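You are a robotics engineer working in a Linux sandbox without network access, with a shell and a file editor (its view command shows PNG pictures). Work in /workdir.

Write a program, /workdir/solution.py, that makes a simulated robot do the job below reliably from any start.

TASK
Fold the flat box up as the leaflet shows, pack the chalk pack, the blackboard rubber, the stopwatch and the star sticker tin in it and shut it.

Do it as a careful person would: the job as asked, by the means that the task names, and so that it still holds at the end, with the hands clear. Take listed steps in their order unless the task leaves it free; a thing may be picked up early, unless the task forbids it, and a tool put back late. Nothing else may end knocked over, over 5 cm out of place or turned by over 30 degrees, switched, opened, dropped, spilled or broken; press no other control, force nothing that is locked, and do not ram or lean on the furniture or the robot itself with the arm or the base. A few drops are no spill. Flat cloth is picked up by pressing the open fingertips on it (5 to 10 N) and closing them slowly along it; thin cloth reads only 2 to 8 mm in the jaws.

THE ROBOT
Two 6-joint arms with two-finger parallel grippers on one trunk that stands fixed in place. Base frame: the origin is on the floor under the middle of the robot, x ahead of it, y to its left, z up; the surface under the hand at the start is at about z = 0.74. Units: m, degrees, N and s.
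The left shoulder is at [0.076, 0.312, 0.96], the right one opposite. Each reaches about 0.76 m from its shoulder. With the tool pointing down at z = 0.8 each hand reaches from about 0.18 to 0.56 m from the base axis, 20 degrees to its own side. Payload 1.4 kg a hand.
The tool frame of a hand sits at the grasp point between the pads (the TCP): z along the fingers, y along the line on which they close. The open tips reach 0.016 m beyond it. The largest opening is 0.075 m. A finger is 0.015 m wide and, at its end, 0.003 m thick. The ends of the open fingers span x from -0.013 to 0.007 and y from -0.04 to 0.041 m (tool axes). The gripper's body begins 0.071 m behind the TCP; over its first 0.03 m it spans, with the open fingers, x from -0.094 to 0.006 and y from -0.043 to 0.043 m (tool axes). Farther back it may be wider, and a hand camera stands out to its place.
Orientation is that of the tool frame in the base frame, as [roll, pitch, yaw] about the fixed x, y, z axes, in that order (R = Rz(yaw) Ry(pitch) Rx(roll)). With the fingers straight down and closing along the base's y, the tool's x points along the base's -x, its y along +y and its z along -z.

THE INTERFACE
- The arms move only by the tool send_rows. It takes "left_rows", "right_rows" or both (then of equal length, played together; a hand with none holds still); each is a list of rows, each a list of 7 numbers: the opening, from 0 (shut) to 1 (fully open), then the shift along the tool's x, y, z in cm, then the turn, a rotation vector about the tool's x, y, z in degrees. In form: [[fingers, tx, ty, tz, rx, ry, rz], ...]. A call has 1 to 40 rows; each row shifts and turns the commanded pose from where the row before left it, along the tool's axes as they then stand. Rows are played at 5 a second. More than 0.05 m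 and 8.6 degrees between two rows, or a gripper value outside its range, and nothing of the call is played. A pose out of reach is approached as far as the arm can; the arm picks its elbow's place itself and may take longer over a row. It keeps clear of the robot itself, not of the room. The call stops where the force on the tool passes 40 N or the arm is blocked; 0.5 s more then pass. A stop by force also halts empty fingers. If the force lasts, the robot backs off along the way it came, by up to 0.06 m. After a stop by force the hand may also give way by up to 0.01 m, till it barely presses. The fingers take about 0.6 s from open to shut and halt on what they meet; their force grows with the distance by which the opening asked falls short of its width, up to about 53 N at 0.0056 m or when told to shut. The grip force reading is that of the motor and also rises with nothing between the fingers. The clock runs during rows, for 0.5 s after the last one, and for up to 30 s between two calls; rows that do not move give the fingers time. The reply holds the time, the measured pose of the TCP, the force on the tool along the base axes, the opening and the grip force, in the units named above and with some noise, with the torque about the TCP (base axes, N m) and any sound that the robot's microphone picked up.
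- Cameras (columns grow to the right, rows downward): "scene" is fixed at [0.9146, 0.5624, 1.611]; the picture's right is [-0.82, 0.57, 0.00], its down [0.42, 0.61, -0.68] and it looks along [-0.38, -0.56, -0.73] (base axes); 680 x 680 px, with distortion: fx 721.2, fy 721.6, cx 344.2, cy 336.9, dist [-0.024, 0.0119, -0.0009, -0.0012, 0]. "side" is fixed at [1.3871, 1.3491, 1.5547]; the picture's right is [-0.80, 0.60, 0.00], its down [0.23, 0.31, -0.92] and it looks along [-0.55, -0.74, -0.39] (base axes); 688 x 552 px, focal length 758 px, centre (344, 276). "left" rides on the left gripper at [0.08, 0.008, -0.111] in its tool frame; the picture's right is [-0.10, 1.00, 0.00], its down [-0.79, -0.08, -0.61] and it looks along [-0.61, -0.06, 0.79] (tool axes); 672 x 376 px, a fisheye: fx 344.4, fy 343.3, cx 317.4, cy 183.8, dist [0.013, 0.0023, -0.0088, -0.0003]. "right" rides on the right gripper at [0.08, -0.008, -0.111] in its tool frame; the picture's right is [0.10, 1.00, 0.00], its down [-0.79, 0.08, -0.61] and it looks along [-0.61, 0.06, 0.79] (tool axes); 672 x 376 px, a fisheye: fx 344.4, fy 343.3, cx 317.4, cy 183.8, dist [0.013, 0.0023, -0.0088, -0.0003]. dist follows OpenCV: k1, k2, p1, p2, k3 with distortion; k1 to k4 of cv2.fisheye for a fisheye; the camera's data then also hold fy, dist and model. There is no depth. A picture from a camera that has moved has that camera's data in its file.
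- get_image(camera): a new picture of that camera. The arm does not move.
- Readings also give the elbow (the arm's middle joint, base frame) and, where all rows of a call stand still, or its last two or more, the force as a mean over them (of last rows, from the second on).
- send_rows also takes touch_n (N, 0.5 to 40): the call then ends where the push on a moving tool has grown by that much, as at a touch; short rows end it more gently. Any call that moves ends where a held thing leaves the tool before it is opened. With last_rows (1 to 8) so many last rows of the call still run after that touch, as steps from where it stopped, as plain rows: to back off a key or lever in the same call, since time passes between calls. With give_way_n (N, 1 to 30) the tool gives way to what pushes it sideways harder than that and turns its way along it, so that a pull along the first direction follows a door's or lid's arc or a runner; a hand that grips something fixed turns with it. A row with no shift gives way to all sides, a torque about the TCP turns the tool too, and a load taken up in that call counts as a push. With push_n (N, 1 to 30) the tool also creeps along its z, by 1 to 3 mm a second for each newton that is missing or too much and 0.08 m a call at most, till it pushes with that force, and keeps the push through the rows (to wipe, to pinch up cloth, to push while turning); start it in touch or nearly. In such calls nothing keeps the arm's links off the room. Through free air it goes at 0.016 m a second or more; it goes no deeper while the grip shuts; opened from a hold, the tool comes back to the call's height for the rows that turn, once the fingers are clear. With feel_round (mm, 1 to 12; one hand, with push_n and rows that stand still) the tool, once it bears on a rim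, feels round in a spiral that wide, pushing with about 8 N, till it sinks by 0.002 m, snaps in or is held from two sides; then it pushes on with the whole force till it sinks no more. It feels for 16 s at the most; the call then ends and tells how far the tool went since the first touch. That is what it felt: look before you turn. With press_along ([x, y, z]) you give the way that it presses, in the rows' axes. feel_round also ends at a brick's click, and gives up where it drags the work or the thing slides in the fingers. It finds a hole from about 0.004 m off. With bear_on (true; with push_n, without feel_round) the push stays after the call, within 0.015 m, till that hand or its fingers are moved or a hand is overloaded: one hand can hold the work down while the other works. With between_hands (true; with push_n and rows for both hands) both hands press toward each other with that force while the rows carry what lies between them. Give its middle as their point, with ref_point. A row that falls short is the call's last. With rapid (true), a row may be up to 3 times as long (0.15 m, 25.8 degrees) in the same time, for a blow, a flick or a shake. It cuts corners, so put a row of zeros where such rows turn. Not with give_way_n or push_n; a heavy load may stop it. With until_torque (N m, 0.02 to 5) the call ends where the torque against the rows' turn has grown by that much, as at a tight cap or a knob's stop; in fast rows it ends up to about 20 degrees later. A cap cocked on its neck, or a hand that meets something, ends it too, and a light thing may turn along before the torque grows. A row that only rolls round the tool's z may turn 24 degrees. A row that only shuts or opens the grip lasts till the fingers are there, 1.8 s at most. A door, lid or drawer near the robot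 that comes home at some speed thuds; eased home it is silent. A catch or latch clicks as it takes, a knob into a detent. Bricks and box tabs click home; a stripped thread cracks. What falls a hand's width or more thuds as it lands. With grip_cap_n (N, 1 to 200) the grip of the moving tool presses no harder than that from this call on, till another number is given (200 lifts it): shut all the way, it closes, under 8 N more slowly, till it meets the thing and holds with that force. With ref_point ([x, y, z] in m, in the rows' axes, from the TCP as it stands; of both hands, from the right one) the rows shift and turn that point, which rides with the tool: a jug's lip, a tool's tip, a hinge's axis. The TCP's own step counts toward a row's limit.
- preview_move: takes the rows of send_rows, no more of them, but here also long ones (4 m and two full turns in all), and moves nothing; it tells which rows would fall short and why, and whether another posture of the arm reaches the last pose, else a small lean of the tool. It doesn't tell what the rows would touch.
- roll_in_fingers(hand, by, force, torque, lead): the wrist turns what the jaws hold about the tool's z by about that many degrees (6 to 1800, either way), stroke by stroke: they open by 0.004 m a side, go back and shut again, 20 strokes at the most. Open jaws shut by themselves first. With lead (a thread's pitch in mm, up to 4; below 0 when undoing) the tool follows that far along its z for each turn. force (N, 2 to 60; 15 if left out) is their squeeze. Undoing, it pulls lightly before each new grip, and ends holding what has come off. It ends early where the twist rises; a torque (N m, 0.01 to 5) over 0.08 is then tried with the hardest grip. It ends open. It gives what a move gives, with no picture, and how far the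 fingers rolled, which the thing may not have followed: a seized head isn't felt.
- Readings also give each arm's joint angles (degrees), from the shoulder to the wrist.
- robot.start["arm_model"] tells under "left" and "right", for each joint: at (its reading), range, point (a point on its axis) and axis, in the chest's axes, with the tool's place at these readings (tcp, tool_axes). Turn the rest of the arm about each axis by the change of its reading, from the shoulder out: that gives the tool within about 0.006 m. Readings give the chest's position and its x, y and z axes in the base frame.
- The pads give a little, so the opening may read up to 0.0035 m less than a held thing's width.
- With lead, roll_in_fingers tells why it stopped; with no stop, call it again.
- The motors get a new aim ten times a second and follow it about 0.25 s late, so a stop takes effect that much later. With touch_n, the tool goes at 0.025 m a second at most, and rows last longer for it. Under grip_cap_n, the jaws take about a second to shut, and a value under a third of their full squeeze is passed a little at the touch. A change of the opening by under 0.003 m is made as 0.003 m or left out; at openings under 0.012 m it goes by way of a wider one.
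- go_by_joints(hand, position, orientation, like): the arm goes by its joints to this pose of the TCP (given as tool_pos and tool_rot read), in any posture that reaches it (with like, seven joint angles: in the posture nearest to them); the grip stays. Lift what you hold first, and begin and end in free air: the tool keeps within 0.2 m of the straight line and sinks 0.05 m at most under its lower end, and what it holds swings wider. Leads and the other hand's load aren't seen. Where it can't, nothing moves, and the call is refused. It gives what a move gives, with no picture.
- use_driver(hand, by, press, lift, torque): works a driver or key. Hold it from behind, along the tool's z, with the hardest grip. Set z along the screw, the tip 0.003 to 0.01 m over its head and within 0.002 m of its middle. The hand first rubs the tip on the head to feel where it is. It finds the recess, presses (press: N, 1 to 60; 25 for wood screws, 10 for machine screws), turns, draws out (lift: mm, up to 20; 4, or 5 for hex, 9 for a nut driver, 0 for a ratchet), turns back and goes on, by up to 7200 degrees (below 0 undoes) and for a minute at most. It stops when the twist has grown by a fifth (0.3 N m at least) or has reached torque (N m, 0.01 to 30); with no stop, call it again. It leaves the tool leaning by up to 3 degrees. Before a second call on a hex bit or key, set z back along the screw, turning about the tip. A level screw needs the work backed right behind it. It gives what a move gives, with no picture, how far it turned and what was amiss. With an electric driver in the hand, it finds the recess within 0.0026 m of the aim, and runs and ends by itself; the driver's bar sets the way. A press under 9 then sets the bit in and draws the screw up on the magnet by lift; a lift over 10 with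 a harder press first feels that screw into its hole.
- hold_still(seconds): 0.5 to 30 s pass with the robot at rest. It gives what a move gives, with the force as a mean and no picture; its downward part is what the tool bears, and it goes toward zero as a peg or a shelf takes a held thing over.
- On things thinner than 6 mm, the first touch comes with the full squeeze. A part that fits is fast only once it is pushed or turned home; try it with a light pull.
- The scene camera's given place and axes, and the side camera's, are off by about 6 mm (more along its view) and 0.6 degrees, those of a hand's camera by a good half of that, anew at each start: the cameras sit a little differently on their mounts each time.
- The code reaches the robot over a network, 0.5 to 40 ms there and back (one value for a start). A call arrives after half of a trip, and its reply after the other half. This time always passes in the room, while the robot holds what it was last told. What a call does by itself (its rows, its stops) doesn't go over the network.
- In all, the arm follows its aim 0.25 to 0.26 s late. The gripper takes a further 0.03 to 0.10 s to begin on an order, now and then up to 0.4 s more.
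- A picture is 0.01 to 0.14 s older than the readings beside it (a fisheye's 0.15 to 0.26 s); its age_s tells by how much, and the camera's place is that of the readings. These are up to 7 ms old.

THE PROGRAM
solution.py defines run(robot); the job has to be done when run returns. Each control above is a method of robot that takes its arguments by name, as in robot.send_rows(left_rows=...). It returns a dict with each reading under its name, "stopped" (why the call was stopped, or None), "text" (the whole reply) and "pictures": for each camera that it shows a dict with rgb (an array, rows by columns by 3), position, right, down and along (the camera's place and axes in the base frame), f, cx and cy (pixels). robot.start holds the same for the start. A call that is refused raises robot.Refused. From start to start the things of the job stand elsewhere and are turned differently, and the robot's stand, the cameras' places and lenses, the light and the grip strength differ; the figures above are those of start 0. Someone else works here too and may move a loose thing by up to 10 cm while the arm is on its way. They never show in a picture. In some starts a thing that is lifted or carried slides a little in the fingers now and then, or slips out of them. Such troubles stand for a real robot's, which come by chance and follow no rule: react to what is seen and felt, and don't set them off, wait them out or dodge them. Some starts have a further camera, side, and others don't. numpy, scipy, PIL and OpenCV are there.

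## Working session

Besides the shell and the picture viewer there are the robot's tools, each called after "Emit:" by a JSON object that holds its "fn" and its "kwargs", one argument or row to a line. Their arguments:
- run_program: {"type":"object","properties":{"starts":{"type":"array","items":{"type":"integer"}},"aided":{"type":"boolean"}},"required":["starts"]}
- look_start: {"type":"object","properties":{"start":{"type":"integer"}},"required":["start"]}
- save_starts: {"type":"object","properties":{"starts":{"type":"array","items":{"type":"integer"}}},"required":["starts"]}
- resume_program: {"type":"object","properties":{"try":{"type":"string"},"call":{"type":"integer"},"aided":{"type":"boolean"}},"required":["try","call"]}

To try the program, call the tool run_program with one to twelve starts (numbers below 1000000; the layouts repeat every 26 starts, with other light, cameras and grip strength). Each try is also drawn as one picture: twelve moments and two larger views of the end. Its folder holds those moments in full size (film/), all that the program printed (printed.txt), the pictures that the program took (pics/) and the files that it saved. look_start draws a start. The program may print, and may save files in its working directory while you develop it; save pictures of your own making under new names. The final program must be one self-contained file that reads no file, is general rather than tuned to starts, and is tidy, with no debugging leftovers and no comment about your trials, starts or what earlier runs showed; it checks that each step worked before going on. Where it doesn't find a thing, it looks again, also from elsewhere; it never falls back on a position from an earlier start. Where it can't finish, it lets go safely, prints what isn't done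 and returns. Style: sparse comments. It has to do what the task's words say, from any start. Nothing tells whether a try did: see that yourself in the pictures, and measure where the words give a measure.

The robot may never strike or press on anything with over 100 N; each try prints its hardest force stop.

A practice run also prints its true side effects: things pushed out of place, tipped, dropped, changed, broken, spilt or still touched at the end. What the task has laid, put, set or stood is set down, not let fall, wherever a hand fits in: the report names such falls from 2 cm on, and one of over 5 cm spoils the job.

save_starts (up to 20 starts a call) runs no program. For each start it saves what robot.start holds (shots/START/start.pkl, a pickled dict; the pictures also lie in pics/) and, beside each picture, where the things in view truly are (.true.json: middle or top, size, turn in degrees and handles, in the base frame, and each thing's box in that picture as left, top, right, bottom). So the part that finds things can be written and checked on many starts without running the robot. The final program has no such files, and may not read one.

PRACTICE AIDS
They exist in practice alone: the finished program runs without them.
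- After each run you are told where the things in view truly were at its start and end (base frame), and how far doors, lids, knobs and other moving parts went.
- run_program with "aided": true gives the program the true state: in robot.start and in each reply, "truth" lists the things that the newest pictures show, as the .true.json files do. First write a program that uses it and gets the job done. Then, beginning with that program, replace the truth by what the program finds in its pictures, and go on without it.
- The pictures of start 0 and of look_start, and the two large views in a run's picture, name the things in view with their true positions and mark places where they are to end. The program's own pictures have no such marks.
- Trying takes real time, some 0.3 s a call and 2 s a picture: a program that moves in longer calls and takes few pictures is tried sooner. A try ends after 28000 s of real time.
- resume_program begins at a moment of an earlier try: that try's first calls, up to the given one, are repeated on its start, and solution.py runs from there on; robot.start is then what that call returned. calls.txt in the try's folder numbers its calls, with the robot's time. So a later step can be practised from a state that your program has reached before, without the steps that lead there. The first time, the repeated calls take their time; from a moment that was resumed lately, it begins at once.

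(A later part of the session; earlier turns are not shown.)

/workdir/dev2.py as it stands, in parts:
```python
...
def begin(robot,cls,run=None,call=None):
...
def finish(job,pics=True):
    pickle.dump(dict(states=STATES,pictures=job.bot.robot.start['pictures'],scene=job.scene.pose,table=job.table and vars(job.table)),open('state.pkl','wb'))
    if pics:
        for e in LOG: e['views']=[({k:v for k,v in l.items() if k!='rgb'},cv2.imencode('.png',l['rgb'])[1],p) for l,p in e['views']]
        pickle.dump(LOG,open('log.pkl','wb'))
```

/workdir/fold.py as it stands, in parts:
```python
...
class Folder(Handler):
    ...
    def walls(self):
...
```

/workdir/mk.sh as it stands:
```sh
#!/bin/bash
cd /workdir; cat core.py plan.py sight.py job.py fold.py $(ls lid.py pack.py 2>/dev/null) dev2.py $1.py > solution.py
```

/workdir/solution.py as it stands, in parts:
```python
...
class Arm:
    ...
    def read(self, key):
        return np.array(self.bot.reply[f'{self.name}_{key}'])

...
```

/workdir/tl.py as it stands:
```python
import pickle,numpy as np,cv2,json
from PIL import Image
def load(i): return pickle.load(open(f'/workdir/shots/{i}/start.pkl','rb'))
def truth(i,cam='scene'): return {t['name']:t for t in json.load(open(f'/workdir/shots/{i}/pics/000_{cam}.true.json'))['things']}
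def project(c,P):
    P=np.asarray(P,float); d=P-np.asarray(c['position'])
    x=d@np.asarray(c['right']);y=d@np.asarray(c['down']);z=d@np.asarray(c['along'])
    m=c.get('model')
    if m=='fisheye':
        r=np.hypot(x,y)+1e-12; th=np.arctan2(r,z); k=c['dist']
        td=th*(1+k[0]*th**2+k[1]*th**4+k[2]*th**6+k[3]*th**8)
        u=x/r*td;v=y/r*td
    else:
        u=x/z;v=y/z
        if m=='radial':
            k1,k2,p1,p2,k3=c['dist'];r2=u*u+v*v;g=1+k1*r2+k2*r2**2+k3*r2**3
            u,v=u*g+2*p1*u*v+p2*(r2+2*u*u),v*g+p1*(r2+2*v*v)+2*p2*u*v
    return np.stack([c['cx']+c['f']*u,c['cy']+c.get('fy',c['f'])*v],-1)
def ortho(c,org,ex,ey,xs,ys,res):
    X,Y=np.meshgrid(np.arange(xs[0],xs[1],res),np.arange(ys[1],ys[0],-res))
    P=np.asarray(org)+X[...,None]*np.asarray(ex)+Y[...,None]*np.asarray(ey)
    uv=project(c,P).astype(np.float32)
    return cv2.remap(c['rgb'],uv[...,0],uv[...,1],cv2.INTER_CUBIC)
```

```bash
cd /workdir && export OMP_NUM_THREADS=1 OPENBLAS_NUM_THREADS=1; time python mock2.py 'j.walls()' | sed 's/\( !no room for both hands\)\+/ !room/g'
```

```text
0: |lb 12(373,-145,-135) |rs 4 |ls 20 |rfe 7 |lfe 2 |rbe 20 |lbe 18 |fw 12 |fw 12 [251c 8s]
1: |lb !room -23(353,-195,-153) GIVEUP lifting the blank [30c 3s]
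2: |lb 18(383,-155,-132) |rs 17 |ls 18 |rfe 12 |lfe -6 |rbe 20 |lbe 20 |fw 18 |fw 13 [247c 7s]
3: |lb 16(371,-127,-128) |rs 16 |ls 20 |rfe 14 |lfe -5 |rbe 20 |lbe 20 |fw 15 |fw -4 [247c 7s]
4: |lb 18(393,-105,-120) |rs 20 |ls 20 |rfe 20 |lfe !room -13 GIVEUP folding in the left front ear [122c 7s]
5: |lb 14(373,-155,-135) |rs 6 |ls 1 |rfe 7 |lfe 2 |rbe 20 |lbe 20 |fw 14 |fw 15 [251c 7s]
6: |lb 18(383,-155,-129) |rs 20 |ls 20 |rfe 9 |lfe -4 |rbe 20 |lbe 20 |fw 20 |fw 8 [299c 10s]
7: |lb 18(383,-155,-132) |rs 17 |ls 20 |rfe 12 |lfe -6 |rbe 20 |lbe 20 |fw 18 |fw 13 [251c 7s]
8: |lb !room -21(363,-125,-147) GIVEUP lifting the blank [32c 3s]
9: |lb 17(383,-155,-132) |rs 17 |ls 18 |rfe 12 |lfe -6 |rbe 20 |lbe 20 |fw 18 |fw 13 [249c 7s]
10: |lb 18(383,-175,-129) |rs 20 |ls 20 |rfe -7 |lfe -4 |rbe 20 |lbe 20 |fw 20 |fw 15 [251c 6s]
11: |lb 17(383,-185,-129) |rs 20 |ls 20 |rfe 12(383,-155,-132) |lfe -6 |rbe 20 |lbe 20 |fw 18 |fw 13 [275c 8s]
12: |lb 18(383,-155,-132) |rs 17 |ls 20 |rfe 12 |lfe -6 |rbe 20 |lbe 20 |fw 18 |fw 13 [247c 7s]
13: |lb 10(373,-135,-135) |rs 2 |ls 20 |rfe 6 |lfe 2 |rbe 20 |lbe 20 |fw 12 |fw 10 [253c 7s]
14: |lb 17(383,-145,-132) |rs 15 |ls 12 |rfe 11 |lfe 0 |rbe 20 |lbe 20 |fw 17 |fw 11 [251c 6s]
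15: |lb 3 |rs -6 |ls -1 |rfe 20 |lfe -5 |rbe 20 |lbe 20 |fw 13 |fw 20 [255c 7s]
16: |lb 2(373,-125,-138) |rs -6 |ls 20 |rfe 20 |lfe -6 |rbe 20 |lbe 20 |fw 13 |fw 15 [275c 8s]
17: |lb 18(383,-155,-132) |rs 17 |ls 20 |rfe 12 |lfe -6 |rbe 20 |lbe 20 |fw 18 |fw 13 [249c 7s]
18: |lb 16(380,-139,-128) |rs 20 |ls 20 |rfe 20 |lfe -5 |rbe 20 |lbe 20 |fw 20 |fw 2 [281c 9s]
19: |lb 18(409,-152,-130) |rs 20 |ls 20 |rfe -3 |lfe -11 |rbe 20 |lbe 20 |fw 20 |fw 16 [253c 7s]
20: |lb 3(373,-177,-142) |rs -5 |ls 20 |rfe 20 |lfe -7 |rbe 20 |lbe 20 |fw 16(383,-155,-135) |fw 19 [279c 8s]
21: |lb 10(373,-135,-135) |rs 2 |ls 20 |rfe 6 |lfe 2 |rbe 20 |lbe 20 |fw 12 |fw 10 [251c 7s]
22: |lb 18(383,-185,-126) |rs 16 |ls 20 |rfe 9(383,-155,-129) |lfe -4 |rbe 20 |lbe 20 |fw 20 |fw 8 [313c 11s]
23: |lb 18(383,-155,-132) |rs 17 |ls 20 |rfe 12 |lfe -6 |rbe 20 |lbe 20 |fw 18 |fw 13 [265c 8s]
24: |lb 18(383,-165,-135) |rs 13 |ls 20 |rfe 20 |lfe -8 |rbe 20 |lbe 20 |fw 17 |fw 20 [317c 11s]
25: |lb 16(383,-161,-136) |rs 9 |ls -0 |rfe 20 |lfe -1 |rbe 20 |lbe 20 |fw 16 |fw 20 [287c 9s]
real	1m37.186s
user	3m9.036s
sys	0m1.816s
```

```bash
cd /workdir && ./mk.sh x1 && python -c "import ast;ast.parse(open('solution.py').read())"
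```

```text
(no output)
```

Emit:
{"fn": "run_program", "kwargs": {
  "starts": [14],
  "aided": true
}}

```text
start 14: the program ran to its end; ended at 182 s after 135 calls; force stops 0; side effects: none; picture: runs/060_start14/film.png
truly, at the start (base frame, m): flat box middle [0.364, -0.112, 0.741], turned -132.0 degrees; chalk pack middle [0.488, 0.113, 0.754], turned 51.0 degrees; flat box inside top [0.366, -0.113, 0.743], turned -132.0 degrees; blackboard rubber middle [0.558, 0.051, 0.754], turned 44.0 degrees; stopwatch middle [0.563, 0.197, 0.753], turned 58.0 degrees; star sticker tin middle [0.633, 0.132, 0.753], turned 33.0 degrees; flat box front wall middle [0.282, -0.038, 0.741], turned to -0.0 degrees (shut 90.0, open 0.0); flat box right side middle [0.28, -0.206, 0.741], turned to 0.0 degrees (shut 90.0, open 0.0); flat box wall top middle [0.261, -0.019, 0.741], turned to -0.0 degrees (shut 90.0, open 0.0); flat box left front ear middle [0.365, 0.057, 0.741], turned to -0.0 degrees (shut 90.0, open 0.0); flat box right front ear middle [0.196, -0.131, 0.741], turned to -0.0 degrees (shut 90.0, open 0.0); flat box inner wall middle [0.241, -0.001, 0.741], turned to -0.0 degrees (shut 90.0, open 0.0); flat box back wall middle [0.447, -0.187, 0.741], turned to -0.0 degrees (shut 90.0, open 0.0); flat box left side middle [0.449, -0.018, 0.741], turned to 0.0 degrees (shut 90.0, open 0.0); flat box right back ear middle [0.362, -0.28, 0.741], turned to 0.0 degrees (shut 90.0, open 0.0); desk things tray middle [0.558, 0.119, 0.746], turned 48.0 degrees
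truly, at the end (base frame, m): flat box middle [0.388, -0.135, 0.742], turned -135.0 degrees; chalk pack middle [0.488, 0.113, 0.754], turned 51.0 degrees; flat box inside top [0.39, -0.136, 0.743], turned -135.0 degrees; blackboard rubber middle [0.558, 0.051, 0.754], turned 44.0 degrees; stopwatch middle [0.563, 0.197, 0.753], turned 58.0 degrees; star sticker tin middle [0.633, 0.132, 0.753], turned 33.0 degrees; flat box right back ear middle [0.382, -0.297, 0.759], turned to -0.4 degrees (shut 90.0, open 0.0); flat box right side middle [0.304, -0.218, 0.759], turned to 46.0 degrees (shut 90.0, open 0.0); flat box left side middle [0.476, -0.048, 0.752], turned to 26.0 degrees (shut 90.0, open 0.0); flat box left front ear middle [0.397, 0.032, 0.753], turned to 1.2 degrees (shut 90.0, open 0.0); flat box back wall middle [0.467, -0.214, 0.742], turned to -0.1 degrees (shut 90.0, open 0.0); desk things tray middle [0.558, 0.119, 0.746], turned 48.0 degrees; flat box right lid wing middle [0.461, -0.373, 0.742], turned to 0.0 degrees (shut 90.0, open 0.0); flat box right front ear middle [0.225, -0.138, 0.759], turned to -0.4 degrees (shut 90.0, open 0.0); flat box left back ear middle [0.554, -0.127, 0.752], turned to 0.0 degrees (shut 90.0, open 0.0); flat box front wall middle [0.31, -0.056, 0.742], turned to 0.7 degrees (shut 90.0, open 0.0)
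truly, parts that move: flat box front wall turns from 90 (shut) to 0 (open) degrees: -0 at the start, -0 to 2.2 on the way, 0.7 at the end; flat box right side turns from 90 (shut) to 0 (open) degrees: 0 at the start, 0 to 83.7 on the way, 46 at the end; flat box wall top turns from 90 (shut) to 0 (open) degrees: -0 at the start, -0.1 to -0 on the way, -0.1 at the end; flat box left front ear turns from 90 (shut) to 0 (open) degrees: -0 at the start, -0 to 2.2 on the way, 1.2 at the end; flat box right front ear turns from 90 (shut) to 0 (open) degrees: -0 at the start, -0.4 to -0 on the way, -0.4 at the end; flat box inner wall turns from 90 (shut) to 0 (open) degrees: -0 at the start, -0 to -0 on the way, 0 at the end; flat box back wall turns from 90 (shut) to 0 (open) degrees: -0 at the start, -0.9 to 12.5 on the way, -0.1 at the end; flat box left side turns from 90 (shut) to 0 (open) degrees: 0 at the start, 0 to 53 on the way, 26 at the end
survey (360,-110,228) #84 t110 d(-1,4)-0
(-8,-2,4,12,-9,9,-3,0,3,-1,-2,0,0,0,0,2,2,0)
(9,-6,7,0,20,29,-2,5,6,-1,-5,0,0,0,0,5,3,0)
tray (555,124,48)
lifting the blank at (360,-110,228)
  . #86 t121 d(-1,4)-0 |l (-70,-160,77) F(-1,-2,-1) w0
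  . #88 t124 d(-1,4)-0 |r (-1,231,80) F(10,-9,0) w0
  . #92 t127 d(-1,4)-0 |l (-70,-162,3) F(-1,-1,9) w0
  . #94 t128 d(-1,4)-0 |l (-69,-162,3) F(1,4,9) w0
  . #96 t130 d(-1,4)-0 |r (1,227,2) F(1,-1,7) w0
  . #98 t131 d(-1,4)-0 |r (0,227,2) F(-5,5,8) w0
  . #100 t135 d(-3,-7)+0 |l (-71,-169,3) F(-1,-8,8) w0 |r (6,228,1) F(1,-10,11) w0
  . #102 t137 d(-3,-7)+0 |l (-69,-150,71) F(0,1,-2) w0 |r (8,237,69) F(-4,5,-2) w0
  look v3 s0.84 #107 t139 d(-1,4)-0
    right 15 17 2
  . #109 t146 d(-1,4)-0 |l (-128,-50,78) F(1,-3,0) w0
  . #111 t150 d(-1,4)-0 |r (123,55,78) F(-2,3,0) w74
  . #115 t152 d(-1,4)-0 |l (-126,-47,2) F(0,2,7) w0
  . #117 t154 d(-1,4)-0 |l (-126,-49,-2) F(0,-1,21) w0
  . #119 t157 d(-2,5)+0 |r (148,54,1) F(10,-3,4) w75
  . #121 t160 d(-1,6)+1 |r (143,55,126) F(-3,2,0) w74
  . #123 t167 d(-45,2)+0 tilt55 Ls=53 Rs=4 B=12 |r (22,52,183) F(-3,3,0) w2
  . #125 t170 d(-53,1)+0 tilt50 Ls=31 Rs=7 |l (-176,-45,98) F(3,-10,0) w0
  . #127 t173 d(-3,1)-1 Rs=84 |r (104,52,14) F(3,-1,6) w2
  . #130 t180 d(-16,1)-1 Rs=46 |r (108,56,74) F(0,-1,-2) w36
  look v3 s0.88 #135 t182 d(-1,4)-1 Ls=26/26 Rs=47/46
```

```bash
cd /workdir && cat > x2.py <<'E'
def run(robot):
    job=begin(robot,Folder,'060',135)
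    try:
        job.walls()
    except Exception: print(traceback.format_exc()[-500:])
    finally: finish(job)
E
./mk.sh x2
```

```text
(no output)
```

Emit:
{"fn": "resume_program", "kwargs": {
  "try": "060_start14",
  "call": 135,
  "aided": true
}}

```text
start 14: the program ran to its end; ended at 259 s after 42 calls; force stops 0; side effects: none; picture: runs/061_start14/film.png
truly, at the start (base frame, m): flat box middle [0.364, -0.112, 0.741], turned -132.0 degrees; chalk pack middle [0.488, 0.113, 0.754], turned 51.0 degrees; flat box inside top [0.366, -0.113, 0.743], turned -132.0 degrees; blackboard rubber middle [0.558, 0.051, 0.754], turned 44.0 degrees; stopwatch middle [0.563, 0.197, 0.753], turned 58.0 degrees; star sticker tin middle [0.633, 0.132, 0.753], turned 33.0 degrees; flat box front wall middle [0.282, -0.038, 0.741], turned to -0.0 degrees (shut 90.0, open 0.0); flat box right side middle [0.28, -0.206, 0.741], turned to 0.0 degrees (shut 90.0, open 0.0); flat box wall top middle [0.261, -0.019, 0.741], turned to -0.0 degrees (shut 90.0, open 0.0); flat box left front ear middle [0.365, 0.057, 0.741], turned to -0.0 degrees (shut 90.0, open 0.0); flat box right front ear middle [0.196, -0.131, 0.741], turned to -0.0 degrees (shut 90.0, open 0.0); flat box inner wall middle [0.241, -0.001, 0.741], turned to -0.0 degrees (shut 90.0, open 0.0); flat box back wall middle [0.447, -0.187, 0.741], turned to -0.0 degrees (shut 90.0, open 0.0); flat box left side middle [0.449, -0.018, 0.741], turned to 0.0 degrees (shut 90.0, open 0.0); flat box right back ear middle [0.362, -0.28, 0.741], turned to 0.0 degrees (shut 90.0, open 0.0); desk things tray middle [0.558, 0.119, 0.746], turned 48.0 degrees
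truly, at the end (base frame, m): flat box middle [0.407, -0.126, 0.742], turned -129.0 degrees; chalk pack middle [0.488, 0.113, 0.754], turned 51.0 degrees; flat box inside top [0.408, -0.127, 0.743], turned -129.0 degrees; blackboard rubber middle [0.558, 0.051, 0.754], turned 44.0 degrees; stopwatch middle [0.563, 0.197, 0.753], turned 58.0 degrees; star sticker tin middle [0.633, 0.132, 0.753], turned 33.0 degrees; flat box left front ear middle [0.398, 0.041, 0.753], turned to 1.2 degrees (shut 90.0, open 0.0); flat box front wall middle [0.321, -0.055, 0.742], turned to -0.0 degrees (shut 90.0, open 0.0); flat box wall top middle [0.299, -0.037, 0.742], turned to -0.2 degrees (shut 90.0, open 0.0); flat box left side middle [0.485, -0.03, 0.752], turned to 26.0 degrees (shut 90.0, open 0.0); flat box inner wall middle [0.278, -0.02, 0.742], turned to 0.3 degrees (shut 90.0, open 0.0); flat box right front ear middle [0.248, -0.141, 0.763], turned to -0.4 degrees (shut 90.0, open 0.0); flat box right side middle [0.335, -0.213, 0.763], turned to 62.5 degrees (shut 90.0, open 0.0); flat box left back ear middle [0.571, -0.101, 0.752], turned to 0.0 degrees (shut 90.0, open 0.0); flat box back wall middle [0.492, -0.196, 0.742], turned to -0.1 degrees (shut 90.0, open 0.0); desk things tray middle [0.558, 0.119, 0.746], turned 48.0 degrees
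truly, parts that move: flat box front wall turns from 90 (shut) to 0 (open) degrees: -0 at the start, -0 to 2.2 on the way, -0 at the end; flat box right side turns from 90 (shut) to 0 (open) degrees: 0 at the start, 0 to 106.5 on the way, 62.5 at the end; flat box wall top turns from 90 (shut) to 0 (open) degrees: -0 at the start, -0.2 to -0 on the way, -0.2 at the end; flat box left front ear turns from 90 (shut) to 0 (open) degrees: -0 at the start, -0 to 2.2 on the way, 1.2 at the end; flat box right front ear turns from 90 (shut) to 0 (open) degrees: -0 at the start, -0.4 to -0 on the way, -0.4 at the end; flat box inner wall turns from 90 (shut) to 0 (open) degrees: -0 at the start, -0 to 0.3 on the way, 0.3 at the end; flat box back wall turns from 90 (shut) to 0 (open) degrees: -0 at the start, -0.9 to 12.5 on the way, -0.1 at the end; flat box left side turns from 90 (shut) to 0 (open) degrees: 0 at the start, 0 to 53 on the way, 26 at the end
folding up the right side at (384,-133,225)
    right 12 26 5
^^^^^^^^^^^^^^^^^^^^^^^^^^^^^^^^^^^^^^^^^^^^
  File "solution.py", line 224, in move
    self.bot.move({self: aims}, **options)
    ~~~~~~~~~~~~~^^^^^^^^^^^^^^^^^^^^^^^^^
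  File "solution.py", line 300, in move
    raise Again(text)
<run_path>.Again: left hand would fall short: row 12, 13, 14 (row 12: the arm would meet the other arm; short by 0.03 m and 6.0 degrees; no clear posture reaches the last pose from here; it does with the tool turned by [-28.0, 8.0, -9.0] degrees about the base axes)
```

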